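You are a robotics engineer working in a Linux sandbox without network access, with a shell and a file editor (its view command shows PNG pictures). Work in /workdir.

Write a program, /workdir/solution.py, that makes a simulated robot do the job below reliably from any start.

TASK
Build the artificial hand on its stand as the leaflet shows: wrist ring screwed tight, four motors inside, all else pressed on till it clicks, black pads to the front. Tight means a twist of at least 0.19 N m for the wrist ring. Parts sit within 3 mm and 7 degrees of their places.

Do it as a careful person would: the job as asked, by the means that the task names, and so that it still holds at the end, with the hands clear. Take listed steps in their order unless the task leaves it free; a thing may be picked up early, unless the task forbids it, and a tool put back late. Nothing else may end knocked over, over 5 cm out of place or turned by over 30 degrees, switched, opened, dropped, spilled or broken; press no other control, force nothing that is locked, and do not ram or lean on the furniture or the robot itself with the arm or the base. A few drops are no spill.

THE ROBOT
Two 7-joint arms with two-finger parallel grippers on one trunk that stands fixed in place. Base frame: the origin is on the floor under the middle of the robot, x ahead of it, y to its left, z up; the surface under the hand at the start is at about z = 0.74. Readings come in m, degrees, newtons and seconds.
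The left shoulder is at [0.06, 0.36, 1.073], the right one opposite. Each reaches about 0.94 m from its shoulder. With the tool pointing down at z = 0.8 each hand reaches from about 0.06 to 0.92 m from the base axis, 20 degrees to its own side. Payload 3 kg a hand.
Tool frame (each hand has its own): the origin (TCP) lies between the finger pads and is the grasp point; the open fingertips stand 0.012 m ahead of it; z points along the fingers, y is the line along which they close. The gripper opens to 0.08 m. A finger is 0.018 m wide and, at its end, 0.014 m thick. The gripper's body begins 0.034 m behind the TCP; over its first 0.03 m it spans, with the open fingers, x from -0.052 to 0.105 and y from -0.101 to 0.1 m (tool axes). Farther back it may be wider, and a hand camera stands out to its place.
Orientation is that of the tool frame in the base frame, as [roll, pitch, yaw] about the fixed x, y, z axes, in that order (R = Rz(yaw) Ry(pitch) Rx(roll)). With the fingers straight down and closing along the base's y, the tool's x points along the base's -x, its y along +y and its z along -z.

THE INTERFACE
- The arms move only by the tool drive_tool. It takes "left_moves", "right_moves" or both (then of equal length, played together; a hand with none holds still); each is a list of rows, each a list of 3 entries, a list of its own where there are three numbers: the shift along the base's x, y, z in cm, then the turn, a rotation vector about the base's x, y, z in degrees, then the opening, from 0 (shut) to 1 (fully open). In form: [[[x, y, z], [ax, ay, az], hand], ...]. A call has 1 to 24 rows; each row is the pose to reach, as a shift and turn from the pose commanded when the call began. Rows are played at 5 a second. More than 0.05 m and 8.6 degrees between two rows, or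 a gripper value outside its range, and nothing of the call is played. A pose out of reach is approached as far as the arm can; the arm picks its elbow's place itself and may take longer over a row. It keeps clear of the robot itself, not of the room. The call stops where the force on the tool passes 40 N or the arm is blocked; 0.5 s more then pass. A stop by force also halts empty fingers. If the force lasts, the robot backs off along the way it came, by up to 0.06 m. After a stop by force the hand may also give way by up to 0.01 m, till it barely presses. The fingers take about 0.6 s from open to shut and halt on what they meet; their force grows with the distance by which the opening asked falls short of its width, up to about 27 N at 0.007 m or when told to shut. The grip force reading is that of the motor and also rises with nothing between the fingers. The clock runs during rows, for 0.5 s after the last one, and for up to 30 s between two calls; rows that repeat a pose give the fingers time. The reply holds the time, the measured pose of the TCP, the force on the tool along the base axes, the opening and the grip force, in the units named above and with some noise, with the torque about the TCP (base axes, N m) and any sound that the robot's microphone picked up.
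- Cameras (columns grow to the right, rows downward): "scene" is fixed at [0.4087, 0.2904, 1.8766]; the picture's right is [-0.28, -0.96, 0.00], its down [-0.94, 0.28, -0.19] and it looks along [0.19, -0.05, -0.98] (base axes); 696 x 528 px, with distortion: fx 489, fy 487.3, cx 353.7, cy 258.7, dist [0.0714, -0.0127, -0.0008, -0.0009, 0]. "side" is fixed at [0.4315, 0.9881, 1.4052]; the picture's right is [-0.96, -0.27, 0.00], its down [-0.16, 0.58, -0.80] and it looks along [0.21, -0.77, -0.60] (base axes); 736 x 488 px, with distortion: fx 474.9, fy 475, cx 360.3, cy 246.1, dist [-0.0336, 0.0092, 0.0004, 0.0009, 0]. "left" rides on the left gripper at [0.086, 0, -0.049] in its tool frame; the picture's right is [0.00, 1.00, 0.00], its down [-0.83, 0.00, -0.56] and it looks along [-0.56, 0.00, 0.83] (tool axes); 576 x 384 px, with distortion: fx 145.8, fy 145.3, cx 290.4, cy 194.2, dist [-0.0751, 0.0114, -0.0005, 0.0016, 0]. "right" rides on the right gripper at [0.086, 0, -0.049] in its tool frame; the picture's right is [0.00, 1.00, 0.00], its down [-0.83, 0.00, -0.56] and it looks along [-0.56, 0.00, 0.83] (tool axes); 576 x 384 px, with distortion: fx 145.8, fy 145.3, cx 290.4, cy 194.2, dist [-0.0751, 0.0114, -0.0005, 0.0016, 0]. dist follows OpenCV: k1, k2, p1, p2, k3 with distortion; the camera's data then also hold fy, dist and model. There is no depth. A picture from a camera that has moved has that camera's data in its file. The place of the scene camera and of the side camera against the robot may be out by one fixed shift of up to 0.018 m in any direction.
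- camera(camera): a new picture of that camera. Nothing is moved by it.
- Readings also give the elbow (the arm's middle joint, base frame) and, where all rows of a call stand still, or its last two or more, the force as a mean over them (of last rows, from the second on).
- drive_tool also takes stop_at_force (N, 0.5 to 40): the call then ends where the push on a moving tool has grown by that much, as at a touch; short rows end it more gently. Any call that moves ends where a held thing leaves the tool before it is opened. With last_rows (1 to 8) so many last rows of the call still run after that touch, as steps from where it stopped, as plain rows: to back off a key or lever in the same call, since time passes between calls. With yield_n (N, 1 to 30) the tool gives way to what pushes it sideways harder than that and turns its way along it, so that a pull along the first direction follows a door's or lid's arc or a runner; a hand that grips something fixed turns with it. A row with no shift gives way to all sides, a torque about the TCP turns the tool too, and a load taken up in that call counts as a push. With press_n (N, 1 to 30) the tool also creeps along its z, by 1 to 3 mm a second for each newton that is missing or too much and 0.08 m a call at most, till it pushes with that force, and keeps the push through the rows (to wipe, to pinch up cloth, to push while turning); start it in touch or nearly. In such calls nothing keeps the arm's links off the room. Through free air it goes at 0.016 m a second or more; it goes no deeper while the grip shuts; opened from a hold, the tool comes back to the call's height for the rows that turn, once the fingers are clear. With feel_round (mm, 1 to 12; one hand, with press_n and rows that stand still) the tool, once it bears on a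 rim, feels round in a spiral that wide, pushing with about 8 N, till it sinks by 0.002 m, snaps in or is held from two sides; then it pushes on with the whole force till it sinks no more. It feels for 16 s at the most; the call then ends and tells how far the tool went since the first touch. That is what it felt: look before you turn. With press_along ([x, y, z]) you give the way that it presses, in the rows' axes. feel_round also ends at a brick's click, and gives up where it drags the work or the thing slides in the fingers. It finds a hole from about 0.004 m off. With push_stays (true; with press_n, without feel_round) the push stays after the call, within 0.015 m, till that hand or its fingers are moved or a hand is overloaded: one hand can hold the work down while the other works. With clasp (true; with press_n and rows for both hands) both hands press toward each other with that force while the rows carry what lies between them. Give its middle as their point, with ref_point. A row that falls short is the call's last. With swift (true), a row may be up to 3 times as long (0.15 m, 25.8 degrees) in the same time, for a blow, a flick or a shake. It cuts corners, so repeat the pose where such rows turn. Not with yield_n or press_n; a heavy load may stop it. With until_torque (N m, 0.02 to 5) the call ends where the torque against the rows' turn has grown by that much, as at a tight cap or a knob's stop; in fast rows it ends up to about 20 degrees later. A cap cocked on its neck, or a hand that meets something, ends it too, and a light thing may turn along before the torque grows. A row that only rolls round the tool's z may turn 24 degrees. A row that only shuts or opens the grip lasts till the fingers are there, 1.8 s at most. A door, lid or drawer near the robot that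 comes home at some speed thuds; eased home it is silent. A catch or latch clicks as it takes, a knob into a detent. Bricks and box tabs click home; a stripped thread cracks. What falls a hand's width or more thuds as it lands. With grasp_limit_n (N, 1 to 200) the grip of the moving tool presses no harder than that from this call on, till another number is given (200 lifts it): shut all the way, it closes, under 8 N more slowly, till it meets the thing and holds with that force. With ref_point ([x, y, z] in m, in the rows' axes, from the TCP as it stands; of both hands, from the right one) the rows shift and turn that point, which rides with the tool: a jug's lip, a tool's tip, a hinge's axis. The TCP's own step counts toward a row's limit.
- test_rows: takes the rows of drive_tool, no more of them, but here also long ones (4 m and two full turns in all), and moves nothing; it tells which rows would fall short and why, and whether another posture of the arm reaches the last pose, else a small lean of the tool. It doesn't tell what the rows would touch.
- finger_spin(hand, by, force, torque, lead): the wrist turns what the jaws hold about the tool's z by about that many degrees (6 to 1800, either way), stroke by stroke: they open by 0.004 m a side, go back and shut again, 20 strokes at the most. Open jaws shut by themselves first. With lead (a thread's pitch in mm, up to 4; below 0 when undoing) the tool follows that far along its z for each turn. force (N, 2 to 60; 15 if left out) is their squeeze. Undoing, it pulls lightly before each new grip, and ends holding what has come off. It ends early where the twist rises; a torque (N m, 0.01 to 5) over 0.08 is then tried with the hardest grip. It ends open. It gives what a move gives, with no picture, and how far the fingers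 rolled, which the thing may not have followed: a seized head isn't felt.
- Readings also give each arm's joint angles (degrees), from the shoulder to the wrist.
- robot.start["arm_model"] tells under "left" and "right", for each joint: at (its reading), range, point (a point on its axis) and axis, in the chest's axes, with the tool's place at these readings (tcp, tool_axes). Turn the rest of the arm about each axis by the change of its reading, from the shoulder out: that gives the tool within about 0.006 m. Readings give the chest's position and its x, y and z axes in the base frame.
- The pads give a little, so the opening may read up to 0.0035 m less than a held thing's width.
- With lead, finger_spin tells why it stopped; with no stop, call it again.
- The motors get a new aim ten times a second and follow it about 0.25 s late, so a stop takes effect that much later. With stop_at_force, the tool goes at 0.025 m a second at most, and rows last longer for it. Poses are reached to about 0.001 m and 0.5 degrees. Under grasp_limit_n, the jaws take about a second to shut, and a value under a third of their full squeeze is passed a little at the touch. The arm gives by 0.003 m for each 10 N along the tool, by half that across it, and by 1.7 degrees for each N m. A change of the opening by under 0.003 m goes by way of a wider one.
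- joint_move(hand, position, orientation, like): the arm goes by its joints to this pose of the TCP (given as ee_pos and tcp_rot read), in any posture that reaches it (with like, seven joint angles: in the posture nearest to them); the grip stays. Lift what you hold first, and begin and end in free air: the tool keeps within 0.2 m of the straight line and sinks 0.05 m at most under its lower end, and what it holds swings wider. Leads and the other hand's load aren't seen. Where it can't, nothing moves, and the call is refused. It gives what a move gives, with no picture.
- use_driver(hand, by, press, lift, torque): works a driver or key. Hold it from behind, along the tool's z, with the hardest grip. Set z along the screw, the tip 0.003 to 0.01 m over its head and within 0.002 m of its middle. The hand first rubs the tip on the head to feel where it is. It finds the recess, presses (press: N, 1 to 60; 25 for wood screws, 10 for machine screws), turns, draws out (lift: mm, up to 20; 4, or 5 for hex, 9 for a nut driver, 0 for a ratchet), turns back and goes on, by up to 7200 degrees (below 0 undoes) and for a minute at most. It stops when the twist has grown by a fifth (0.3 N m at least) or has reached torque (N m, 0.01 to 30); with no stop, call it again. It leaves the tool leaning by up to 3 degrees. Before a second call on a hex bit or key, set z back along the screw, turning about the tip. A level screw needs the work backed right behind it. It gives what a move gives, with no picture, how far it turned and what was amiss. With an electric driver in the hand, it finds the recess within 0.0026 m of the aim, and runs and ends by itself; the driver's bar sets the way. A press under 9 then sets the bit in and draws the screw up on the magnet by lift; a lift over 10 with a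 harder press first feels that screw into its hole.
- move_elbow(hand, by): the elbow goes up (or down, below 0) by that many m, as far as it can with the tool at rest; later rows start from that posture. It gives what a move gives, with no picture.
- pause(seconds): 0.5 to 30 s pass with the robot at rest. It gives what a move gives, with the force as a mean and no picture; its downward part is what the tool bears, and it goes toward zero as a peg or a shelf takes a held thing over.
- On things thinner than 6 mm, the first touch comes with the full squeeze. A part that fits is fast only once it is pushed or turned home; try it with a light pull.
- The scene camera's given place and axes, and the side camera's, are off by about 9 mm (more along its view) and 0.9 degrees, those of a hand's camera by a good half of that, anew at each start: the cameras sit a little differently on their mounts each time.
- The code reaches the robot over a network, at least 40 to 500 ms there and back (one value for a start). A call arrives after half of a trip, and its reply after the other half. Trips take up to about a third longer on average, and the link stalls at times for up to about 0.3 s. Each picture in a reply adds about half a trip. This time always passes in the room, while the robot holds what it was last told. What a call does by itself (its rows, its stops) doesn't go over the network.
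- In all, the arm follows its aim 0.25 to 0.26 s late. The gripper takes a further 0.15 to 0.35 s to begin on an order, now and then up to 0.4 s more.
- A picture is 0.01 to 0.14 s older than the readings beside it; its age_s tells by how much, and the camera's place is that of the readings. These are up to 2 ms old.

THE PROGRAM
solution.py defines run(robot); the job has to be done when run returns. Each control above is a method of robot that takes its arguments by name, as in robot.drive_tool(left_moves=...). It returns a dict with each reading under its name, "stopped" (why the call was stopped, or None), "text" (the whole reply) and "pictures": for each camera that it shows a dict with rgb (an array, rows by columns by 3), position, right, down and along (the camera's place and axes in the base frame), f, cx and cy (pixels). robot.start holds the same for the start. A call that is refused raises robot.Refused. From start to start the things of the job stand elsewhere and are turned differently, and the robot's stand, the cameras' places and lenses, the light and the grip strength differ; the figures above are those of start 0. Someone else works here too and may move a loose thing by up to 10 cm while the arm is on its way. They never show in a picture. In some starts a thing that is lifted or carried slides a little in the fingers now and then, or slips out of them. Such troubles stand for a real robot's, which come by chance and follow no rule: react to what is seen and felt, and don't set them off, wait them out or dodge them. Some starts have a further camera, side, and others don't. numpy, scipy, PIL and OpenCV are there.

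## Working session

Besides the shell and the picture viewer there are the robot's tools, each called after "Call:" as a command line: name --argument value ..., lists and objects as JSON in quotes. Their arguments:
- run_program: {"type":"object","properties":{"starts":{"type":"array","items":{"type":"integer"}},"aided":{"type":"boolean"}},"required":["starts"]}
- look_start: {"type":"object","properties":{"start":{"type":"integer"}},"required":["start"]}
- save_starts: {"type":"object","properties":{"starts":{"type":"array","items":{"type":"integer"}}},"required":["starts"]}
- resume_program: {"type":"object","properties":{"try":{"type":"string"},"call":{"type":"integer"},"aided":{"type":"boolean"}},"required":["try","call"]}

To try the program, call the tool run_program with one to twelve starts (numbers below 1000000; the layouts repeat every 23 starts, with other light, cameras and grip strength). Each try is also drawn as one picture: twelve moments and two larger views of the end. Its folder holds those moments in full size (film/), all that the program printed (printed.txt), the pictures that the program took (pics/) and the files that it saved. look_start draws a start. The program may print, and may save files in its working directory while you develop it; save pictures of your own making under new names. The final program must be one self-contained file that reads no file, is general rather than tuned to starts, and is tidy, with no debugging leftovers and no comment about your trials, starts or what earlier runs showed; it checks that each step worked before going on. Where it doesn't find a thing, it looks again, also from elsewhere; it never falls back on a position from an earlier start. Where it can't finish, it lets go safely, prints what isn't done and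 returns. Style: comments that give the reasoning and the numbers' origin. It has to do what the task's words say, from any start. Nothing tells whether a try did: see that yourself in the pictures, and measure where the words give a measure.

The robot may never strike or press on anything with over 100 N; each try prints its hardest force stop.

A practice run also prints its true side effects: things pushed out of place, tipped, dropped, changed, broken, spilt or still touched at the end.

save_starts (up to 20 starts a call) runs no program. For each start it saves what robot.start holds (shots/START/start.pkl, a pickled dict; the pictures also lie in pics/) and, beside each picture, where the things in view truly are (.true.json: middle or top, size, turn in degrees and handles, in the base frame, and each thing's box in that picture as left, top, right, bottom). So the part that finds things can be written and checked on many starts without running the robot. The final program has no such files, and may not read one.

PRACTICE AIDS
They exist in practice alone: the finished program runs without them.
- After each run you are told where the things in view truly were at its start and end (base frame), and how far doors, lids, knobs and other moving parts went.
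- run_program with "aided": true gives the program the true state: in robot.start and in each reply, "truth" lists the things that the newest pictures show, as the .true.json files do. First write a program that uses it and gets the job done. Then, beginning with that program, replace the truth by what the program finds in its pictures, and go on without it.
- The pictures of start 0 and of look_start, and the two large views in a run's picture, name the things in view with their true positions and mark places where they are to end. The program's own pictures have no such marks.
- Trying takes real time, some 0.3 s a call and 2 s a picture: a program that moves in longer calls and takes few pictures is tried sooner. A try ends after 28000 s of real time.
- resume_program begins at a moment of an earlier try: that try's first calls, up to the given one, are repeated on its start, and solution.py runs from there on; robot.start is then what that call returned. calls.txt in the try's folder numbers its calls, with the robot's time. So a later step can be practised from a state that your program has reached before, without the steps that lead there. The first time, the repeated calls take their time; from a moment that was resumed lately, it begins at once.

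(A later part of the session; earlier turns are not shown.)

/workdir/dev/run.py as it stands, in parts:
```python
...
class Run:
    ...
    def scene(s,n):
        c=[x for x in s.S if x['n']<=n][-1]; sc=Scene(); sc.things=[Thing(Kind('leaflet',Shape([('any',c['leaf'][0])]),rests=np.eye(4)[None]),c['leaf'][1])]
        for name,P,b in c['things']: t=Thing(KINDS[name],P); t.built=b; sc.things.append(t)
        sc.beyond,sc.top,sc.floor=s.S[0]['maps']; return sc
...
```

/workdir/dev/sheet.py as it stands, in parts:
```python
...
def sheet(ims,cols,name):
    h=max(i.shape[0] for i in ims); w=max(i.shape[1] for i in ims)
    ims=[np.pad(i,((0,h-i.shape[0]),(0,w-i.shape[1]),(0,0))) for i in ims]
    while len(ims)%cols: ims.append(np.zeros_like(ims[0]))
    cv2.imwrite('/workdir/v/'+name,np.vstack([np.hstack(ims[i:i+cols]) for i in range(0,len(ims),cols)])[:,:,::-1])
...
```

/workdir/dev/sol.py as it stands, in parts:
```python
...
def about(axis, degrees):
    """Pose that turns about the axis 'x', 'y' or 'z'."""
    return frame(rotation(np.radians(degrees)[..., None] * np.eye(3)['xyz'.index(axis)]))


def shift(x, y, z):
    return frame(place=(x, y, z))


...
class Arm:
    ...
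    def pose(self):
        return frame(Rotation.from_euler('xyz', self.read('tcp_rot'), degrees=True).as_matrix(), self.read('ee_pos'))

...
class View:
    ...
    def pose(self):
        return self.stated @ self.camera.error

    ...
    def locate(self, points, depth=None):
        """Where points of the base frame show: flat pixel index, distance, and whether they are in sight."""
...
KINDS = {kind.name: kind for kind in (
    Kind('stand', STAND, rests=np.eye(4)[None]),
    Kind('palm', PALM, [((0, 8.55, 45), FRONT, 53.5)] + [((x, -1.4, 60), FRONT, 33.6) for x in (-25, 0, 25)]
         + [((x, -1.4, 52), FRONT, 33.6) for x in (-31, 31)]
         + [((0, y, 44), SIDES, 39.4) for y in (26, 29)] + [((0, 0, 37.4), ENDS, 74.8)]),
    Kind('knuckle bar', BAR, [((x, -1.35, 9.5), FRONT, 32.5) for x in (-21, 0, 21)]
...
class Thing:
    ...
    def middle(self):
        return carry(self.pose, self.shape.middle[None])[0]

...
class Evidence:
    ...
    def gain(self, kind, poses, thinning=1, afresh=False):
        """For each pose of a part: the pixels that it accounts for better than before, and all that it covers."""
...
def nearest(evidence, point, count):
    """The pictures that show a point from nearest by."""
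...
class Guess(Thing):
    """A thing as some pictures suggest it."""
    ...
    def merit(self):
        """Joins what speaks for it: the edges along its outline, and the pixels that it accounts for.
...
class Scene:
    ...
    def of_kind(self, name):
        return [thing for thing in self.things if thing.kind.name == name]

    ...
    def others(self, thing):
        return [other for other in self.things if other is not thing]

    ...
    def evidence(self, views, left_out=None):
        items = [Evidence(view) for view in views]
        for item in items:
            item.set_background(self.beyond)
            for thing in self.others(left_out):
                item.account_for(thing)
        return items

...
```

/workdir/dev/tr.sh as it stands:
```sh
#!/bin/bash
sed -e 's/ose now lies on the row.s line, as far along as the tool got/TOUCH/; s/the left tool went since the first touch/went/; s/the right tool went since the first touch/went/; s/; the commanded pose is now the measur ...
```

```bash
cd /workdir/dev; ./tr.sh 030_start52 | grep -v "{'sf'\|held moved\|picked\|let go\|press_n" | cut -c1-190
```

```text
 1 2.0 parked left [ 0. -3. -0. 123. 0. 60. 0.] [ -8. 12. -8. 102. -4. 85. -15.]
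 21 33.9 parked right [ 1. 53. 29. 79. -42. 38. -144.] [-21. 11. 6. 103. -6. 85. -13.]
 49 72.5 search found [('stand', [0.81, 0.11, 0.777], ''), ('palm', [0.913, 0.192, 0.777], ''), ('knuckle bar', [0.685, 0.01, 0.758], ''), ('wrist ring', [0.656, 0.236, 0.75], '')] missing [
 49 72.5 search found [('thumb link', [0.774, 0.091, 0.773], ''), ('thumb tip', [0.747, 0.014, 0.758], ''), ('fingertip', [0.805, -0.068, 0.749], ''), ('fingertip', [0.83, -0.26, 0.762], '')
 57 113.4 search found missing
 64 137.3 search found [('finger link', [0.621, 0.265, 0.749], '')] missing
 64 137.3 stock [809.6 109.8 740. -0. -0. -90.2] missing
 64 137.3 STAGE l palm [0.913 0.192 0.777] z0 pick -71/40 o12 put -75/40 o12 tcp[-29. -1. 65.] w34 c9.5 -> [0.598 0.14 0.74 ]
 67 157.5 confirm moved [-0.2 0.6 0. 0. 0. -0.2] E [0. 0.1 0.4] yaw -0.2 tilt 0.0/0
 79 173.3 STAGE l thumb link [0.774 0.091 0.774] z0 pick -12/20 o12 put -90/20 o12 tcp[-0. -1. 34.] w22 c8.3 -> [0.711 0.195 0.74 ]
 81 178.3 confirm moved [ 0.5 0.4 -0. -0. 0. 0.2] E [-0.5 0.1 -0.3] yaw 0.5 tilt 0.0/0
 93 194.4 MOVE l wrist ring [0.655 0.236 0.75 ] z0 pick -172/0 o12 put -60/0 o12 tcp[-0. -0. 22.] w44 c2.6 -> [0.81 0.11 0.776]
 95 203.5 confirm moved [ 0. 0.4 0. -0. -0. -0.6] E [-0.2 -0.2 0.1] yaw -94.4 tilt 0.0/0
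 104 218.5 touch - home [ 0.9 -0.4 5.6] home [809.3 110.2 798.8]
 105 289.3 . finge {'hand': 'left', 'by': 1500, 'lead': 2, 'torque': 0.3, 'force': 15} pos [809.5 110.3 799.2] F [-0.4, 0.3, -0.6] [-0.16, 0.33, -0.07] w 67.6 [('fingers rolled', 1050.0)]
 106 314.6 . finge {'hand': 'left', 'by': 1500, 'lead': 2, 'torque': 0.3, 'force': 15} pos [809.9 110.3 799.1] F [0.6, 0.0, 0.7] [0.07, 0.04, 0.09] w 67.4 the twist at the wrist rose to the 
 107 314.6 ring gap 0.4
 109 317.7 MOVE l palm [0.61 0.13 0.777] z0 pick -75/5 o12 put -90/5 o12 tcp[-1. -1. 69.] w34 c1.2 -> [0.81 0.11 0.796]
 111 320.7 confirm moved [ 1.6 0. 0. 0. 0. -0.9] E [ 0.3 -0.8 0.4] yaw 0.1 tilt 0.0/0
 120 333.2 touch - home [0.2 0.3 1.5] home [807.9 109.9 865.5]
 123 337.3 MOVE l motor [0.81 0.373 0.758] z0 pick -34/5 o12 put -30/5 o12 tcp[-0. -1. 39.] w12 c2.8 -> [0.809 0.078 0.849]
 125 342.3 confirm moved [ 1.7 0.4 0. -0. -0. -0.1] E [ 0.5 -0.7 -0.5] yaw 68.8 tilt 0.0/0
 134 354.1 touch - home [ 0.6 0.3 21.1] home [808.8 78.5 888.6]
 138 361.9 MOVE l motor [0.806 0.465 0.759] z0 pick -27/10 o12 put -75/10 o12 tcp[-0. -2. 39.] w12 c2.8 -> [0.81 0.099 0.849]
 140 366.8 confirm moved [ 1.8 0.5 -0. -0. -0. 0.1] E [ 1. -0.5 -0.5] yaw 76.4 tilt 0.0/0
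 149 378.7 touch - home [ 0. -0.7 20.8] home [809. 101.1 887.8]
 153 389.3 MOVE l motor [0.808 0.42 0.757] z0 pick -44/5 o12 put -75/5 o12 tcp[-0. -1. 39.] w12 c2.7 -> [0.81 0.12 0.849]
 155 393.4 confirm moved [ 2.2 -2. 0. -0. -0. -0.4] E [ 1.6 -2.2 -2. ] yaw 89.1 tilt 0.0/0
 164 405.2 touch - home [ 1.2 0.1 20.9] home [809.7 120.8 888.1]
 168 416.6 MOVE l motor [0.804 0.511 0.759] z0 pick -37/5 o12 put -75/5 o12 tcp[-0. -1. 39.] w12 c2.7 -> [0.81 0.141 0.849]
 170 420.9 confirm moved [ 0.2 0.7 0. 0. -0. 0.5] E [-0. -0.7 0. ] yaw 21.3 tilt 0.0/0
 179 433.0 touch - home [ 0.1 0.8 21.5] home [809.6 141.3 887.5]
 183 446.2 MOVE l knuckle bar [0.686 0.01 0.758] z0 pick -80/10 o12 put 90/10 o12 tcp[-2. -1. 21.] w32 c2.4 -> [0.81 0.11 0.871]
 185 449.4 confirm moved [-0.8 0.3 0. -0. -0. -0.3] E [ 2.3 -0.7 0.4] yaw -179.7 tilt 0.0/0
 195 465.9 touch - home [-0.5 0.1 11.9] home [808.4 111.4 891.2]
 198 474.0 STAGE r battery [ 0.738 -0.234 0.763] z0 pick -13/0 o12 put 45/0 o12 tcp[-0. 0. 32.] w13 c7.7 -> [0.67 0.05 0.74]
 199 479.5 parked left [21. 56. -9. 56. 19. 67. 99.] [ -4. 12. -12. 103. -3. 85. -16.]
 201 483.5 confirm moved [ 0.3 -0.1 0. -0. 0. 1.2] 
 213 498.5 MOVE l battery [0.67 0.05 0.762] z0 pick -45/10 o12 put 180/10 o6 tcp[-0. 1. 47.] w32 c7.2 -> [0.836 0.11 0.834]
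 214 503.6 parked right [ 19. 56. 20. 76. -22. 52. -0.] [-21. 12. 6. 102. -6. 86. -13.]
 216 508.2 confirm moved [0.1 0.3 0. 0. 0. 0.4] 
 226 522.8 touch - home [ 0.3 -0.5 17.6] home [838.2 109.5 879.6]
 230 531.4 MOVE l thumb link [0.71 0.19 0.762] z0 pick -90/10 o21 put -90/10 o21 tcp[10. 0. 48.] w9 c6.1 -> [0.806 0.051 0.829]
 232 536.5 confirm moved [ 0.3 -0. 0. 0. 0. -0.2] E [-0.1 -0.3 -0.1] yaw -0.2 tilt 0.0/0
 241 549.3 touch - home [-0.1 -0.9 2.1] home [806.9 42.2 875.7]
 243 551.7 MOVE r thumb tip [0.747 0.014 0.758] z0 pick 65/21 o17 put 91/21 o17 tcp[ 3. -3. 29.] w22 c3.3 -> [0.806 0.039 0.862]
 244 556.3 parked left [ 13. 65. 20. 42. -9. 71. -67.] [-14. 12. -2. 103. -5. 84. -14.]
 247 562.0 confirm moved [-1.6 0.6 0. -0. -0. -1.6] 
 256 573.3 touch - home [ 0.5 -0.2 10.9] home [802.7 35.9 890.3]
 259 578.6 MOVE l finger link [0.771 0.272 0.765] z0 pick 8/10 o12 put 180/10 o12 tcp[-0. -1. 30.] w18 c1.3 -> [0.809 0.078 0.895]
 260 583.7 parked right [ 12. 66. 28. 46. -11. 58. -64.] [-21. 12. 6. 102. -6. 86. -13.]
 262 587.5 confirm moved [ 0.3 -1. 0. -0. 0. 0.4] E [0.1 0. 0. ] yaw 1.0 tilt 0.0/0
 272 604.4 touch - home [-0.5 -0.7 5.7] home [808.2 78.4 924.8]
 275 609.9 MOVE l finger link [0.716 0.132 0.765] z0 pick -29/30 o12 put -90/30 o12 tcp[-6. -1. 37.] w20 c3.3 -> [0.81 0.099 0.898]
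 278 616.7 confirm moved [-0.2 0.4 0. -0. -0. -0.4] E [-0.6 0.4 0. ] yaw -0.2 tilt 0.0/0
 287 629.5 touch - home [ 0.4 -0.6 7. ] home [808.8 106.1 933.9]
 290 635.1 MOVE l finger link [0.836 0.587 0.765] z0 pick 34/30 o12 put -90/30 o12 tcp[-6. -1. 37.] w20 c3.4 -> [0.81 0.12 0.895]
 292 641.9 . joint {'hand': 'left'} pos [ 580. 519.8 1059.6] F [0.3, 0.3, 0.0] w 31.9 
 292 641.9 parked left [-12. 57. 42. 64. -6. 60. -75.] [-17. 12. 2. 103. -5. 85. -14.]
 294 645.5 confirm moved [ 0.1 -0.2 -0. -0. -0. 1.6] E [-1.1 -0.4 0. ] yaw -0.4 tilt 0.0/0
 304 659.4 touch - home [ 0.8 -0.1 13.9] home [808.6 126.4 932.4]
 307 666.0 STAGE r finger link [0.621 0.265 0.749] z90 pick 70/30 o12 put -165/60 o12 tcp[10. -1. 33.] w20 c9.4 -> [0.71 0.229 0.74 ]
 309 674.3 . joint {'hand': 'left'} pos [ 580.1 520.6 1060.4] F [0.5, 0.0, 0.7] w 31.8 
 309 674.3 parked left [-16. 57. 46. 67. -9. 60. -75.] [-16. 12. 0. 102. -5. 85. -14.]
 312 681.5 confirm moved [ 0. -1.3 -0.6 0.3 0. -0. ] E [ 0.9 -0.6 0. ] yaw 118.3 tilt 90.0/90
 324 697.6 MOVE l finger link [0.71 0.23 0.765] z0 pick -165/5 o12 put -90/5 o8 tcp[-0. -1. 27.] w20 c3.5 -> [0.81 0.141 0.891]
 326 705.6 parked right [ 57. 76. -30. 55. -67. 11. -71.] [-18. 12. 3. 103. -6. 85. -14.]
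 329 712.2 confirm moved [1.1 2.3 0. 0. 0. 0.2] E [-0.5 -0.5 0. ] yaw 0.2 tilt 0.0/0
 338 725.8 touch - home [ 0. -0.7 4.7] home [808.9 141.2 917.7]
 341 739.4 MOVE l fingertip [ 0.594 -0.188 0.762] z0 pick -90/9 o20 put -90/9 o20 tcp[ 0. -2. 25.] w19 c0.8 -> [0.809 0.078 0.935]
 343 744.1 confirm moved [-0.5 -0.8 0. -0. 0. 1. ] E [ 0.1 -0.9 -0.2] yaw 0.4 tilt 0.0/0
 352 756.5 touch - home [ 0.9 -0.5 -2. ] home [806.7 78.1 959. ]
 355 760.8 STAGE r fingertip [ 0.729 -0.154 0.762] z0 pick -36/0 o12 put 60/0 o12 tcp[-0. -2. 24.] w18 c3.9 -> [0.712 0.013 0.74 ]
 356 770.0 parked left [ 13. 50. 13. 60. -15. 63. -63.] [-10. 12. -6. 102. -4. 85. -14.]
 358 774.4 confirm moved [ 0. -0.3 0. -0. -0. -0.4] E [ 0. 0. -0.2] yaw 0.4 tilt 0.0/0
 370 790.3 MOVE l fingertip [0.71 0.01 0.762] z0 pick -30/9 o20 put -90/9 o16 tcp[ 0. -2. 25.] w19 c3.3 -> [0.81 0.099 0.938]
 371 795.3 parked right [ 14. 60. 23. 71. -24. 54. -19.] [-23. 11. 8. 103. -7. 85. -13.]
 373 800.3 confirm moved [-0.5 -0.5 -0. 0. 0. 2.4] E [-0.6 -0.2 -0.2] yaw 2.4 tilt 0.0/0
 382 813.8 touch - home [ 0.2 -0.6 6.8] home [806.8 99.3 962.7]
 385 818.8 STAGE r fingertip [ 0.829 -0.26 0.762] z0 pick 87/0 o12 put 150/0 o12 tcp[ 0. -2. 24.] w18 c3.9 -> [0.693 0.048 0.74 ]
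 386 825.4 parked left [ 9. 47. 17. 64. -18. 63. -63.] [-14. 12. -2. 102. -5. 85. -14.]
 388 829.6 confirm moved [-0.2 -0.2 0. 0. -0. -2.1] E [ 0.8 -0.1 -0.2] yaw -0.2 tilt 0.0/0
 400 845.8 MOVE l fingertip [0.69 0.05 0.762] z0 pick -120/9 o20 put -90/9 o16 tcp[ 0. -2. 25.] w19 c3.3 -> [0.81 0.12 0.935]
 402 851.9 parked right [ 12. 63. 32. 69. -34. 57. -102.] [-23. 12. 8. 102. -7. 86. -13.]
 404 857.0 confirm moved [1.5 0. 0. 0. 0. 0.8] E [-0.8 -0.3 -0.2] yaw 0.8 tilt 0.0/0
 413 870.0 touch - home [ 0.2 -0.4 12.3] home [807. 121.1 959. ]
 416 874.8 STAGE l fingertip [ 0.805 -0.068 0.749] z90 pick -175/50 o13 put -63/41 o20 tcp[-10. -4. 36.] w19 c12.5 -> [0.693 0.072 0.74 ]
 418 881.0 confirm moved [-0. -0.5 1.2 0.1 -0. 0. ] E [-1.8 -0.7 -0.3] yaw -80.9 tilt 90.0/90
 430 896.9 MOVE l fingertip [0.69 0.07 0.762] z0 pick -60/9 o20 put -90/9 o16 tcp[ 0. -2. 25.] w19 c2.8 -> [0.81 0.141 0.931]
 432 900.0 confirm moved [-0.2 -0.6 0. 0. 0. 2.6] E [-0.6 -0.3 -0.2] yaw 1.6 tilt 0.0/0
 441 913.6 touch - home [ 0.1 -0. 5.1] home [807.2 140.8 954.6]
 447 936.4 touch - home [ 0.6 -0.2 14.1] home [807. 140.7 954.7]
 452 959.8 !! press_on the fingertip did not go home
 453 965.1 !! travel the left arm fell short
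 453 965.1 !! set_down the left arm fell short
 453 965.1 !! put_aside the left arm fell short
 454 967.7 !! travel the left arm fell short
 454 967.7 !! set_down the left arm fell short
 454 967.7 !! put_aside the left arm fell short
 461 976.1 MOVE l fingertip [0.67 0.17 0.762] z0 pick 45/10 o20 put 89/10 o16 tcp[ 0. -2. 25.] w19 c3.8 -> [0.81 0.141 0.931]
 464 983.4 confirm moved [-7.3 -1.9 0. 0. 0. -5.5] E [12. 11.7 12.8] yaw 82.5 tilt 0.0/90
 464 983.4 MOVE l fingertip [0.674 0.177 0.762] z0 pick 39/10 o20 put 89/10 o16 tcp[ 0. -2. 25.] w19 c3.8 -> [0.81 0.141 0.931]
 466 986.1 confirm moved [ 1.5 -0.5 0. 0. 0. 3. ] E [10.4 11.1 12.8] yaw 85.5 tilt 0.0/90
 472 996.7 !! travel the left arm fell short
 472 996.7 !! lower_onto the left arm fell short
 472 996.7 !! press_on the left arm fell short
 473 1002.3 !! travel the left arm fell short
 473 1002.3 !! set_down the left arm fell short
 473 1002.3 !! put_aside the left arm fell short
 474 1004.9 {} pos [688.1 74.1 772.4] F [0.8, 1.2, 1.3] [1.93, -2.69, -0.26] w 0.2 ng left the tool pop
 474 1004.9 !! travel the fingertip slipped out
 474 1004.9 !! set_down the fingertip slipped out
 474 1004.9 !! put_aside the fingertip slipped out
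 480 1020.5 . joint {'hand': 'left'} pos [ 579.7 519.7 1059.7] F [-0.1, -0.7, 0.9] w 79.6 
 480 1020.5 parked left [ -16. 46. 41. 98. -38. 50. -119.] [-16. 12. 1. 102. -6. 85. -14.]
 485 1033.2 parked left [ 24. 34. -3. 105. 3. 41. 60.] [ -4. 12. -12. 102. -3. 85. -16.]
 488 1039.2 search found [('fingertip', [0.692, 0.1, 0.749], '?')] missing
 492 1055.5 parked right [ 16. 69. 41. 53. -41. 69. -170.] [-27. 12. 13. 103. -7. 85. -12.]
 497 1066.6 search found [('fingertip', [0.674, 0.077, 0.749], '')] missing
 497 1066.6 STAGE r fingertip [0.674 0.077 0.749] z90 pick 47/30 o13 put 160/60 o20 tcp[-10. -3. 31.] w19 c13.7 -> [0.671 0.213 0.74 ]
 499 1076.5 confirm moved [ 0. 0. 0.1 0.1 -0. 0. ] E [ 0.5 -0.1 -0.3] yaw -73.3 tilt 90.0/90
 506 1088.1 {} pos [657.4 220.2 811.3] F [-3.9, 4.1, 25.1] [-3.73, 5.15, 25.65] w 18.6 snap
 506 1088.1 !! travel the right arm fell short
 506 1088.1 !! set_down the right arm fell short
 507 1090.6 {} pos [640.2 199.2 806.3] F [-0.7, -0.1, -1.2] w 18.3 after the stop) 
 507 1090.6 !! travel stopped in row 3 (right hand): the force on the tool passed its limit at 46 N (the readings are from after the stop)
 507 1090.6 !! set_down stopped in row 3 (right hand): the force on the tool passed its limit at 46 N (the readings are from after the stop)
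 507 1090.6 !! put_aside stopped in row 3 (right hand): the force on the tool passed its limit at 46 N (the readings are from after the stop)
 507 1090.6 !! travel the right arm has no way there
 507 1090.6 !! set_down the right arm has no way there
 507 1090.6 !! put_aside the right arm has no way there
 514 1103.4 MOVE l fingertip [0.67 0.01 0.762] z0 pick -60/9 o20 put -90/9 o16 tcp[ 0. -2. 25.] w19 c7.3 -> [0.81 0.141 0.931]
 516 1109.9 . joint {'hand': 'right'} pos [ 579.8 -520. 1060.1] F [0.1, -0.2, -0.3] w 39.4 
 516 1109.9 parked right [ 52. 60. -10. 73. -52. 73. -41.] [-15. 12. -0. 102. -5. 86. -14.]
 518 1115.7 confirm moved [ 9.8 -12.5 -0. 0. 0. 9. ] E [ 8.3 -14.1 12.8] yaw -82.0 tilt 0.0/90
 518 1115.7 MOVE l fingertip [ 0.664 -0.005 0.762] z0 pick -51/9 o20 put -90/9 o16 tcp[ 0. -2. 25.] w19 c6.8 -> [0.81 0.141 0.931]
 520 1118.7 confirm moved [ 0.8 0.2 0. 0. 0. -4.6] E [ 8.9 -14.4 12.8] yaw -86.6 tilt 0.0/90
 526 1129.7 !! travel the left arm fell short
 526 1129.7 !! lower_onto the left arm fell short
 526 1129.7 !! press_on the left arm fell short
 527 1135.4 !! travel the left arm fell short
 527 1135.4 !! set_down the left arm fell short
 527 1135.4 !! put_aside the left arm fell short
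 534 1148.2 MOVE l fingertip [ 0.73 -0.01 0.762] z0 pick 165/10 o20 put 89/10 o16 tcp[ 0. -2. 25.] w19 c7.8 -> [0.81 0.141 0.931]
 537 1155.7 confirm moved [ 8.7 12.7 0. 0. 0. 11.7] E [ 4.3 -4.1 12.8] yaw -76.3 tilt 0.0/90
 537 1155.7 MOVE l fingertip [ 0.742 -0. 0.762] z0 pick 175/22 o20 put 88/22 o16 tcp[-3. -4. 33.] w19 c8.6 -> [0.81 0.141 0.931]
 539 1158.5 confirm moved [-0.3 2. 0. 0. 0. -5.4] E [ 3.8 -2.1 12.8] yaw -81.8 tilt 0.0/90
 544 1165.6 !! pick the fingers did not close on the fingertip as meant
 546 1172.8 parked left [ 20. 54. 12. 81. -43. 36. -131.] [ -5. 12. -11. 102. -3. 86. -15.]
```

```bash
cd /workdir/dev; ./tr.sh 030_start52 | awk '($1>=333 && $1<=341) || ($1>=436 && $1<=461)'; python calls.py 030_start52 440 462 x 2>&1 | cut -c1-220; sed -n 1,60p ../src/30_shapes.py >/dev/null; grep -n "KNUCKLES\|^BAR\|^ROW" -A3 ../src/30_shapes.py | head -40
```

```text
 334 718.1 held moved [ 0. 0.1 -0.2 -0. -0. 0. ] E [-0.4 -0.3 -0.5] yaw -0.8 tilt 0.4/1 | plan E [-0.5 -0.2 -0.3] yaw -0.8 tilt 0.4/1
 334 718.1 picked w 19.2
 336 723.1 held moved [-0.1 -0.1 0.1 0. 0. -0. ] E [-0.2 -0.7 -0.2] yaw -0.4 tilt 0.3/0 | plan E [-0.2 -0.8 -0.2] yaw -0.4 tilt 0.3/0
 338 725.8 {'sf': 3} pos [808.9 140.5 922.4] F [-1.3, 0.5, 0.0] w 19.2 TOUCH snap
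 338 725.8 touch - home [ 0. -0.7 4.7] home [808.9 141.2 917.7]
 339 736.9 {'press_n': 5, 'feel_round': 4} pos [809. 140. 922.2] F [-0.5, -0.1, -0.5] [0.86, 0.42, 3.87] w 19.2 d from two sides [('went', [0.0001, -0.0005, -0.0001])]
 341 739.4 let go E [-0.1 0.3 -4.2] yaw -2.2 tilt 0.0/0
 341 739.4 MOVE l fingertip [ 0.594 -0.188 0.762] z0 pick -90/9 o20 put -90/9 o20 tcp[ 0. -2. 25.] w19 c0.8 -> [0.809 0.078 0.935]
 437 906.0 held moved [ 0.1 0.4 0.1 -0.1 -0. 0. ] E [-0.4 -0.2 0.5] yaw -0.6 tilt 0.2/1 | plan E [-0.8 -0.4 0.4] yaw -0.6 tilt 0.2/1
 437 906.0 picked w 18.8
 439 911.1 held moved [ 0. -0.1 0.1 -0.1 0. -0. ] E [ 0.6 -0.3 -0.1] yaw -0.1 tilt 0.3/1 | plan E [ 0.7 -0.3 -0.2] yaw -0.1 tilt 0.4/1
 441 913.6 {'sf': 3} pos [807.3 140.8 959.7] F [0.2, -0.1, -1.4] w 18.8 TOUCH snap
 441 913.6 touch - home [ 0.1 -0. 5.1] home [807.2 140.8 954.6]
 442 930.8 {'press_n': 5, 'feel_round': 4} pos [807.7 140.1 959.8] F [2.2, 2.7, 2.1] [-0.34, -0.17, 4.12] w 18.7 pop [('went', [0.0004, -0.0008, -0.0001])]
 445 934.2 held moved [-0.2 0.1 -0.1 -0.1 0. 0. ] E [-0.3 0.2 -0.4] yaw -0.4 tilt 0.1/1 | plan E [-0.4 0.1 -0.3] yaw -0.4 tilt 0.1/1
 447 936.4 {'sf': 3} pos [807.6 140.5 968.8] F [0.0, 0.6, 0.5] w 18.7 TOUCH 
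 447 936.4 touch - home [ 0.6 -0.2 14.1] home [807. 140.7 954.7]
 448 954.6 {'press_n': 5, 'feel_round': 4} pos [805.5 141. 959.4] F [-0.2, 0.2, 5.6] [0.19, 0.2, 4.26] w 18.8 [('went', [-0.0022, -0.0001, -0.0007])]
 449 956.0 {'press_n': 10} pos [805.6 141. 959.3] F [-1.0, 1.0, 8.9] [-1.49, 1.43, 8.25] w 18.7 
 450 957.4 {'press_n': 16} pos [805.6 141. 959.2] F [-1.4, 2.3, 15.9] [-1.96, 1.66, 14.17] w 18.7 
 451 958.7 {'press_n': 22} pos [805.8 141.1 959.1] F [-3.6, 1.7, 21.2] [-2.31, 1.86, 20.77] w 18.7 
 452 959.8 !! press_on the fingertip did not go home
 453 965.1 !! travel the left arm fell short
 453 965.1 !! set_down the left arm fell short
 453 965.1 !! put_aside the left arm fell short
 454 967.7 !! travel the left arm fell short
 454 967.7 !! set_down the left arm fell short
 454 967.7 !! put_aside the left arm fell short
 456 970.6 held moved [ 0.1 0.1 0. 0.1 -0. -0. ] E [ 0. -1.6 -7.8] yaw -12.2 tilt 0.5/55 | plan E [ 0. -1.5 -7.8] yaw -12.2 tilt 0.5/55
 458 973.0 {'sf': 2} pos [668.9 169.1 776.4] F [0.0, -0.5, 1.0] w 18.7 TOUCH 
 461 976.1 let go E [ 8. 5. 12.8] yaw 88.0 tilt 0.0/90
 461 976.1 MOVE l fingertip [0.67 0.17 0.762] z0 pick 45/10 o20 put 89/10 o16 tcp[ 0. -2. 25.] w19 c3.8 -> [0.81 0.141 0.931]
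440 912.2 drive l 1  [807.2 141.1 969.6] -90/9 w 18.8 g 41 F [1.1, 0.5, -0.4]    None
441 913.6 drive l 4 {'stop_at_force': 3} [807.3 140.8 959.7] -91/9 w 18.8 g 41 F [0.2, -0.1, -1.4] snap stopped in row 4 (left hand): the force on the tool changed by as much  None
442 930.8 drive l 4 {'press_n': 5, 'feel_round': 4} [807.7 140.1 959.8] -88/9 w 18.7 g 41 F [2.2, 2.7, 2.1] pop   None
443 931.8 drive l 2  [807.6 138.5 969.6] -88/9 w 18.7 g 41 F [-0.7, 0.8, 1.8]    None
444 934.2 drive l 9  [805.1 140.6 975.7] -90/9 w 18.7 g 41 F [0.2, -0.6, -0.3]    None
445 934.2 camer l 0  [805.1 140.6 975.7] -90/9 w 18.7 g 41 F [0.2, -0.6, -0.3]    None
446 935.4 drive l 1  [806.6 140.7 970. ] -90/9 w 18.7 g 41 F [-0.6, -0.5, -1.0]    None
447 936.4 drive l 5 {'stop_at_force': 3} [807.6 140.5 968.8] -90/9 w 18.7 g 42 F [0.0, 0.6, 0.5]  stopped in row 2 (left hand): the force on the tool changed by as much  None
448 954.6 drive l 4 {'press_n': 5, 'feel_round': 4} [805.5 141.  959.4] -91/11 w 18.8 g 41 F [-0.2, 0.2, 5.6]    None
449 956.0 drive l 4 {'press_n': 10} [805.6 141.  959.3] -91/11 w 18.7 g 41 F [-1.0, 1.0, 8.9]    None
450 957.4 drive l 4 {'press_n': 16} [805.6 141.  959.2] -91/11 w 18.7 g 41 F [-1.4, 2.3, 15.9]    None
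451 958.7 drive l 4 {'press_n': 22} [805.8 141.1 959.1] -91/11 w 18.7 g 41 F [-3.6, 1.7, 21.2]    None
452 959.8 drive l 2  [805.4 141.3 959.3] -91/11 w 18.7 g 41 F [0.6, -1.0, 2.7]    None
453 965.1 drive l 18  [791.2 269.6 803.5] -135/9 w 18.7 g 41 F [-6.2, 3.8, 26.8]    None
454 967.7 drive l 4  [729.4 247.7 776.9] -135/9 w 18.8 g 41 F [0.2, -1.6, 3.5]    None
455 970.6 drive l 5  [670.9 170.8 786.3] -135/9 w 18.8 g 41 F [-0.4, 0.7, -0.4]    None
456 970.6 camer l 0  [670.9 170.8 786.3] -135/9 w 18.8 g 41 F [-0.4, 0.7, -0.4]    None
457 971.9 drive l 1  [668.9 168.9 776.4] -135/9 w 18.8 g 41 F [-0.6, -0.7, 3.0]    None
458 973.0 drive l 7 {'stop_at_force': 2} [668.9 169.1 776.4] -135/9 w 18.7 g 41 F [0.0, -0.5, 1.0]  stopped in row 2 (left hand): the force on the tool changed by as much  None
459 973.7 drive l 1  [668.5 169.6 776.8] -135/9 w 18.7 g 41 F [0.7, 0.7, 0.6]    None
460 974.9 drive l 1  [668.4 169.6 775.4] -135/9 w 39.5 g 0 F [-0.3, 0.5, -0.7]    None
461 976.1 drive l 3  [668.2 169.8 805.4] -135/9 w 39.5 g 0 F [-0.2, -0.2, -0.6]    None
462 979.9 drive l 15  [668.8 169.6 815.5] -37/10 w 39.5 g 0 F [-0.4, -0.1, -0.4]    None
115:ROW = (np.arange(4) - 1.5) * PITCH
116:KNUCKLES = (19.8, 23.8, 26.8, 23.8)  # tops of the bar's four blocks
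117-
118-LABEL = ('black', block(11, 12.3, 21.5, 5.5, y=-44.2))  # the word FRONT on the stand's plate
119-STAND = Shape([
--
132:BAR = Shape([
133-    ('dark', rect(0, 41.8, 12.8, 1.5) + block(2.1, 16.5, 43.9, 14.9, 3) + rect(18.6, 41.8, 12.8, 1.5)),
134-    ('black', block(3.1, 15, 38.8, 2.35, y=-15.25))]
135:    + [('dark', block(17.6, top, 9.2, 10, x=x)) for x, top in zip(ROW, KNUCKLES)]
136:    + [peg(top, top + 9.9, x) for x, top in zip(ROW, KNUCKLES)])
137-BATTERY = Shape([('orange', block(0, 45, 16, 6.2)), ('black', block(22, 37, 13, 6.4))])
138-THUMB_LINK = Shape([
139-    ('yellow', rect(0, 8.8, 8.8, 1.5) + block(1.5, 11, 10.3, 10.3, 2.5)),
```

```bash
cd /workdir/dev; cat ../src/40_views.py | sed -n 1,263p
```

```text
# ------------------------------------------------------------------------------------------
# Pictures of the hand cameras, and the fit of a shape's outline to their edges
# ------------------------------------------------------------------------------------------

class Camera:
    """The camera on one hand. `error` is how it truly sits on its mount, found from its own pictures."""

    def __init__(self, arm):
        self.arm = arm
        picture = arm.link.robot.start['pictures'][arm.side]
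        self.size = np.array(picture['rgb'].shape[1::-1])
        self.matrix = np.array([[picture['f'], 0, picture['cx']], [0, picture['fy'], picture['cy']], [0, 0, 1]])
        self.distortion = np.array(picture['dist'], float)
        self.error = np.eye(4)
        self.mounts = []
        self.table_colour = None
        self.hand_depths = {}
        columns, rows = np.meshgrid(*map(np.arange, self.size))
        self.rays = self.directions(np.stack([columns, rows], -1)).astype(np.float32)

    def directions(self, pixels):
        flat = cv2.undistortPointsIter(pixels.reshape(-1, 1, 2).astype(float), self.matrix, self.distortion,
                                       None, None, (cv2.TERM_CRITERIA_COUNT, 20, 0))[:, 0]
        return unit(np.c_[flat, np.ones(len(flat))]).reshape(pixels.shape[:-1] + (3,))

    def project(self, points):
        """Pixels of points in the camera's frame. Points behind it land far outside the picture."""
        depth = np.maximum(points[..., 2], 1 * MM)
        x, y = points[..., 0] / depth, points[..., 1] / depth
        k1, k2, p1, p2, k3 = self.distortion.tolist()
        (fx, _, cx), (_, fy, cy), _ = self.matrix.tolist()
        r2 = np.minimum(x * x + y * y, 25)
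        scale = 1 + r2 * (k1 + r2 * (k2 + r2 * k3))
        return np.stack([fx * (x * scale + 2 * p1 * x * y + p2 * (r2 + 2 * x * x)) + cx,
                         fy * (y * scale + 2 * p2 * x * y + p1 * (r2 + 2 * y * y)) + cy], -1)

    @property
    def mount(self):
        """The camera's stated pose in the tool frame, averaged over the rounded readings."""
        mean = np.mean(self.mounts, 0)
        return frame(square_up(mean[:3, :3]), mean[:3, 3])

    def hand_depth(self, width):
        """For each pixel, the distance to the hand itself; endless where the view is free."""
        key = round(width / MM)
        if key not in self.hand_depths:
            hand, pose = Shape(finger_pieces(key * MM) + HAND_PIECES[:1]), self.mount @ self.error
            rays = self.rays[::2, ::2] @ pose[:3, :3].T
            depth = hand.cast(pose[:3, 3], rays.reshape(-1, 3))[1].reshape(rays.shape[:2])
            depth = ndimage.minimum_filter(depth, 5)  # a margin for the blur and the model's roughness
            self.hand_depths[key] = cv2.resize(depth, tuple(self.size), interpolation=cv2.INTER_NEAREST)
        return self.hand_depths[key]

    def shoot(self):
        picture = self.arm.link.call('camera', camera=self.arm.side)['pictures'][self.arm.side]
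        view = View(self, picture)
        self.mounts.append(inverse(self.arm.pose) @ view.stated)
        return view


class View:
    def __init__(self, camera, picture):
        self.camera, self.rgb, self.width = camera, picture['rgb'], camera.arm.width
        axes = np.array([picture['right'], picture['down'], picture['along']]).T
        self.stated = frame(square_up(axes), picture['position'])

    @property
    def pose(self):
        return self.stated @ self.camera.error

    @property
    def tool(self):
        return self.stated @ inverse(self.camera.mount)

    def locate(self, points, depth=None):
        """Where points of the base frame show: flat pixel index, distance, and whether they are in sight."""
        pose = self.pose.astype(np.float32)
        local = (points.astype(np.float32) - pose[:3, 3]) @ pose[:3, :3]
        pixels = np.rint(self.camera.project(local)).astype(int)
        column, row = pixels[..., 0], pixels[..., 1]
        width, height = self.camera.size
        inside = (column > 2) & (row > 2) & (column < width - 3) & (row < height - 3)
        index = np.where(inside, row * width + column, 0)
        span = np.sqrt((local * local).sum(-1))
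        if depth is None:
            depth = self.camera.hand_depth(self.width)
        return index, span, inside & (span < depth.ravel()[index] + 3 * MM)


def edge_offsets(view, pixels, normals, reach, inner, outer):
    """Looks across each outline point for the nearest strong edge: its offset in pixels and a weight."""
    steps = np.arange(-reach - 1, reach + 1.01, 0.5)
    profile = 0
    for aside in (-0.6, 0.6):
        at = (pixels + aside * normals[:, ::-1] * [1, -1])[:, None] + steps[:, None] * normals[:, None]
        profile = profile + cv2.remap(view.rgb, *at.astype(np.float32).transpose(2, 0, 1), cv2.INTER_CUBIC) / 2
    change, steps = profile[:, 2:] - profile[:, :-2], steps[1:-1]
    light = change.mean(-1)
    hue = np.linalg.norm(change - light[..., None], axis=-1)
    # Next to a black piece only an edge that is dark on that side counts.
    light = np.where((inner == 'black')[:, None], np.maximum(light, 0), light)
    light = np.where((outer == 'black')[:, None], np.minimum(light, 0), light)
    strength = np.hypot(light, 2 * hue)
    peak = (strength[:, 1:-1] >= strength[:, :-2]) & (strength[:, 1:-1] > strength[:, 2:])
    merit = peak * np.sqrt(strength[:, 1:-1]) * np.exp(-0.5 * (steps[1:-1] / (0.7 * reach)) ** 2)
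    k, i = merit.argmax(1) + 1, np.arange(len(pixels))
    before, top, after = strength[i, k - 1], strength[i, k], strength[i, k + 1]
    offsets = steps[k] + np.clip(0.25 * (before - after) / np.minimum(before - 2 * top + after, -1e-6), -0.5, 0.5)
    return offsets, peak.any(1) * top ** 2 / (top ** 2 + 10 ** 2)  # the grain is a few grey levels


def measure_outline(shape, pose, view, reach, others=()):
    """Compares the outline of a shape with a picture. `others` are things that may hide it.

    Gives the outline points (base frame), how fast their offsets change as they move, the
    offsets in pixels and their weights.
    """
    camera, eye = view.camera, view.pose[:3, 3]
    own_eye = carry(inverse(pose), eye[None])[0]
    step = 2 * np.linalg.norm(own_eye - shape.middle) / camera.matrix[0, 0]
    points, outward, inner, outer = shape.outline(own_eye, max(step, shape.radius / 25))
    sunk = (inner == 'mirror') & (points[:, 2] < 11 * MM)  # a motor's foot may be hidden in a rack
    points, outward = carry(pose, points), outward @ pose[:3, :3].T
    seen = view.locate(points)[2] & ~sunk
    sight = unit(carry(pose, shape.middle[None])[0] - eye)
    for other in others:
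        if np.linalg.norm(np.cross(other.middle - eye, sight)) < shape.radius + other.shape.radius:
            back = inverse(other.pose)
            origin = carry(back, eye[None])[0]
            seen &= other.shape.cast(origin, carry(back, points) - origin)[1] > 0.99
    if not seen.any():
        return np.zeros((0, 3)), np.zeros((0, 3)), np.zeros(0), np.zeros(0)
    points, outward = points[seen], outward[seen]
    probes = camera.project(carry(inverse(view.pose), points[:, None] + 1e-5 * np.eye(4, 3)))
    pixels, rates = probes[:, 3], (probes[:, :3] - probes[:, 3:]) / 1e-5
    along = (np.cross(outward, points - eye)[..., None] * rates).sum(1)
    normals = unit(along[:, ::-1] * [1, -1])
    rates = (rates * normals[:, None]).sum(2)
    sign = np.sign((rates * outward).sum(1))[:, None]
    return (points, sign * rates) + edge_offsets(view, pixels, sign * normals, reach, inner[seen], outer[seen])


def trust(offsets, weights, reach):
    """Weights that let stray edges count little and no single picture count too much."""
    weights = weights / (1 + (offsets / (reach / 3)) ** 2)
    return weights * min(1, 60 / max(weights.sum(), 1e-9))


def moved_about(pose, centre, step):
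    """A pose after a small step, given in the base's axes and turning about `centre`."""
    return shift(*centre) @ nudge(step) @ shift(*-centre) @ pose


def fit_outline(shape, pose, views, others=(), spread=(10, 10, 10, 10, 10, 20), reaches=(4, 3, 2, 2, 1.5), axes=np.eye(3)):
    """Moves a shape until its outline lies on the edges of the pictures.

    `spread` tells how far it may be off along and about `axes`, in mm and degrees. Returns the
    pose, and the share of the outline that has an edge within a pixel.
    """
    basis = np.kron(np.eye(2), axes) * np.r_[np.array(spread[:3]) * MM, np.radians(spread[3:])]
    gone, support = np.zeros(6), 0
    for reach in reaches:
        centre = carry(pose, shape.middle[None])[0]
        normal, right, near = np.eye(6), -gone, []
        for view in views:
            points, rates, offsets, weights = measure_outline(shape, pose, view, reach, others)
            rows = np.c_[rates, np.cross(points - centre, rates)] @ basis
            near.extend((np.abs(offsets) < 1) * weights)
            weights = trust(offsets, weights, reach)
            normal, right = normal + rows.T @ (weights[:, None] * rows), right + rows.T @ (weights * offsets)
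        step = np.linalg.solve(normal, right)
        pose, gone, support = moved_about(pose, centre, basis @ step), gone + step, np.sum(near) / (len(near) + 5)
    return pose, support


def match_features(views):
    """Rays that meet the same feature in two pictures: the numbers of both views, and both rays in their cameras."""
    sift, features = cv2.SIFT_create(contrastThreshold=0.02, enable_precise_upscale=True), {}
    for k, view in enumerate(views):
        free = ndimage.binary_erosion(np.isinf(view.camera.hand_depth(view.width)), iterations=10)
        marks, codes = sift.detectAndCompute(cv2.cvtColor(view.rgb, cv2.COLOR_RGB2GRAY), free.astype(np.uint8))
        small = [n for n, mark in enumerate(marks) if mark.size < 8]  # large blobs shift with the perspective
        if len(small) > 5:
            features[k] = view.camera.directions(np.array([marks[n].pt for n in small])), codes[small]
    numbers, rays = [], []
    for i, j in itertools.combinations(features, 2):
        if 0.02 < distance(views[i].pose, views[j].pose) < 0.45:
            for best, second in cv2.BFMatcher().knnMatch(features[i][1], features[j][1], k=2):
                if best.distance < 0.7 * second.distance:
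                    numbers.append((i, j))
                    rays.append((features[i][0][best.queryIdx], features[j][0][best.trainIdx]))
    if len(numbers) < 100:
        raise Trouble('the pictures have too little in common to calibrate the cameras')
    return np.array(numbers), np.array(rays)


def meet_rays(views, numbers, rays):
    """For pairs of rays: by how many pixels they miss each other, where they come closest, and if that is well defined."""
    poses = np.array([view.pose for view in views])[numbers]
    (o1, o2), (d1, d2) = poses[..., :3, 3].swapaxes(0, 1), (poses[..., :3, :3] @ rays[..., None])[..., 0].swapaxes(0, 1)
    n1, n2, across = np.cross(o2 - o1, d1), np.cross(o2 - o1, d2), np.cross(d1, d2)
    gaps = views[0].camera.matrix[0, 0] * (n1 * d2).sum(1) / np.sqrt((n1 ** 2).sum(1) + (n2 ** 2).sum(1))
    sine = np.maximum(np.linalg.norm(across, axis=1), 1e-6)
    spans = np.array([(n2 * across).sum(1), (n1 * across).sum(1)]) / sine ** 2
    return gaps, o1 + spans[0, :, None] * d1, (sine > 0.1) & (spans.min(0) > 0.06)


MOUNT_SPREAD = np.r_[[5 * MM] * 3, np.radians([0.5] * 3)]  # of a hand camera, from the robot's description


def calibrate_on_features(cameras, views):
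    """Finds how the cameras sit on their mounts, so that matched rays meet. Returns where they meet."""
    numbers, rays = match_features(views)
    gaps, _, defined = meet_rays(views, numbers, rays)
    likely = defined & (np.abs(gaps) < 12)  # a mount three spreads off shifts a near feature that far
    numbers, rays = numbers[likely], rays[likely]

    def misses(steps):
        for camera, step in zip(cameras, steps.reshape(-1, 6)):
            camera.error = nudge(step * MOUNT_SPREAD)
        return np.r_[meet_rays(views, numbers, rays)[0], 0.1 * steps]

    def descend(steps):
        for tolerance in (1.5, 0.6, 0.25):  # pixels
            result = least_squares(misses, steps, loss='cauchy', f_scale=tolerance, max_nfev=15)
            steps = result.x
        return result

    # Half of the matches are wrong, so the search can get stuck: it starts from several guesses.
    guesses = np.random.default_rng(0).normal(size=(3, 6 * len(cameras)))
    misses(min(map(descend, np.r_[0 * guesses[:1], guesses, -guesses]), key=lambda result: result.cost).x)
    for camera in cameras:
        camera.hand_depths.clear()
    gaps, points, _ = meet_rays(views, numbers, rays)
    return points[np.abs(gaps) < 0.6]


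def calibrate_on_things(cameras, things):
    """Refines the cameras' mounts together with the poses of things, from the outlines in their pictures."""
    size = 6 * len(cameras)
    # What stands on the table keeps its height, which fixes the cameras' height too. In a rack, motors stand 2 mm higher.
    grounded = [thing.foot < TABLE + 4 * MM and thing.kind.name != 'motor' for thing in things]
    spreads = [[0.01, 0.01, 1e-5 if fixed else 0.01, 1e-5, 1e-5, 0.3] for fixed in grounded]
    for thing, fixed in zip(things, grounded):
        thing.pose = raised(thing.pose, (TABLE - thing.foot) * fixed)
    for reach in (2.5, 2, 1.5, 1.5):
        prior = np.r_[np.tile(MOUNT_SPREAD, len(cameras)), np.ravel(spreads)]
        normal, right = np.diag(prior ** -2), np.zeros(len(prior))
        for k, thing in enumerate(things):
            for view in thing.views:
                others = [other for other in things if other is not thing]
                points, rates, offsets, weights = measure_outline(thing.shape, thing.pose, view, reach, others)
                axes, eye = view.pose[:3, :3], view.pose[:3, 3]
                rows = np.c_[-rates @ axes, -np.cross(points - eye, rates) @ axes, rates, np.cross(points - thing.middle, rates)]
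                index = np.r_[6 * cameras.index(view.camera) + np.arange(6), size + 6 * k + np.arange(6)]
                weights = trust(offsets, weights, reach)
                normal[np.ix_(index, index)] += rows.T @ (weights[:, None] * rows)
                right[index] += rows.T @ (weights * offsets)
        steps = np.linalg.solve(normal, right).reshape(-1, 6)
        for camera, step in zip(cameras, steps):
            camera.error = camera.error @ nudge(step)
        for thing, step in zip(things, steps[len(cameras):]):
            thing.pose = moved_about(thing.pose, thing.middle, step)
```

```bash
cd /workdir/dev; cat > t2.py <<'E'
from run import *
R=Run('030_start52'); k=KINDS['knuckle bar']
sc=R.scene(70); bar,=sc.of_kind('knuckle bar'); 
V=[v for i,v in R.V.items() if i<=49]; ev=sc.evidence(V,bar); near=nearest(ev,bar.middle,7)
flip=lambda P:P@shift(*k.shape.middle)@about('z',180)@shift(*-k.shape.middle)
for P in (bar.pose,flip(bar.pose)):
    g=Guess(k,P,near,sc.others(bar)); print(g.middle.round(4),'%.2f %.2f'%(g.support,g.merit()),[tuple(i.gain(k,g.pose[None])[:,0].round()) for i in near])
ims=[]
for v in [n.view for n in near]+[R.V[185],R.V[190],R.V[193]]:
    idx,span,seen=v.locate(bar.middle[None]); y,x=divmod(int(idx[0]),576)
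    if v is R.V[190] or v is R.V[193]: x,y=290,240
    x=np.clip(x,70,506); y=np.clip(y,60,324)
    im=cv2.resize(v.rgb[y-60:y+60,x-70:x+70],None,fx=3,fy=3,interpolation=cv2.INTER_CUBIC); im=np.clip(255*(im/255.)**0.6,0,255).astype(np.uint8); cv2.putText(im,'%.2f'%span[0],(2,14),0,0.5,(255,255,0),1); ims.append(im)
sheet(ims,4,'a.png')
E
python calls.py 030_start52 184 196 x | cut -c1-100;  OMP_NUM_THREADS=1 python t2.py | sed 's/np.float64//g'
```

```text
184 449.4 drive l 12  [685.6   7.2 802.6] -80/10 w 45.0 g 0 F [-0.6, -0.2, -0.6]    None
185 449.4 camer l 0  [685.6   7.2 802.6] -80/10 w 45.0 g 0 F [-0.6, -0.2, -0.6]    None
186 450.9 drive l 1  [686.    7.3 792.7] -81/10 w 45.0 g 0 F [-0.7, 0.2, 0.4]    None
187 452.8 drive l 7 {'stop_at_force': 4} [686.2   8.  760.1] -80/10 w 45.0 g 0 F [-0.6, 0.2, -0.4]  
188 454.5 drive l 1  [686.2   8.4 759.9] -80/10 w 32.1 g 41 F [0.6, 0.9, 0.3]    None
189 455.7 drive l 3  [686.9   8.6 785.7] -80/10 w 32.1 g 41 F [0.9, 0.2, -0.6]    None
190 455.7 camer l 0  [686.9   8.6 785.7] -80/10 w 32.1 g 41 F [0.9, 0.2, -0.6]    None
191 459.8 drive l 15  [751.3  62.  912.9] 8/1 w 32.1 g 41 F [-0.1, -0.7, -0.4]    None
192 463.3 drive l 15  [807.6 111.3 913.6] 90/10 w 32.1 g 41 F [0.5, 0.1, -0.4]    None
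193 463.3 camer l 0  [807.6 111.3 913.6] 90/10 w 32.1 g 41 F [0.5, 0.1, -0.4]    None
194 464.5 drive l 1  [807.7 111.4 907.2] 90/10 w 32.1 g 42 F [-0.5, -1.1, 0.1]    None
195 465.9 drive l 5 {'stop_at_force': 3} [807.9 111.5 903.1] 90/10 w 32.1 g 41 F [0.5, 0.4, -0.3]  s
196 471.6 drive l 4 {'press_n': 5, 'feel_round': 4} [811.2 112.3 891. ] 90/10 w 32.1 g 42 F [-1.9, -
[0.6855 0.0101 0.7584] 0.45 0.31 [((667.0), (1499.0)), ((547.0), (1423.0)), ((420.0), (1399.0)), ((511.0), (1403.0)), ((422.0), (1054.0)), ((315.0), (879.0)), ((189.0), (585.0))]
[0.6828 0.0096 0.7584] 0.65 0.47 [((709.0), (1503.0)), ((686.0), (1452.0)), ((462.0), (1388.0)), ((534.0), (1394.0)), ((532.0), (1082.0)), ((364.0), (892.0)), ((229.0), (592.0))]
```

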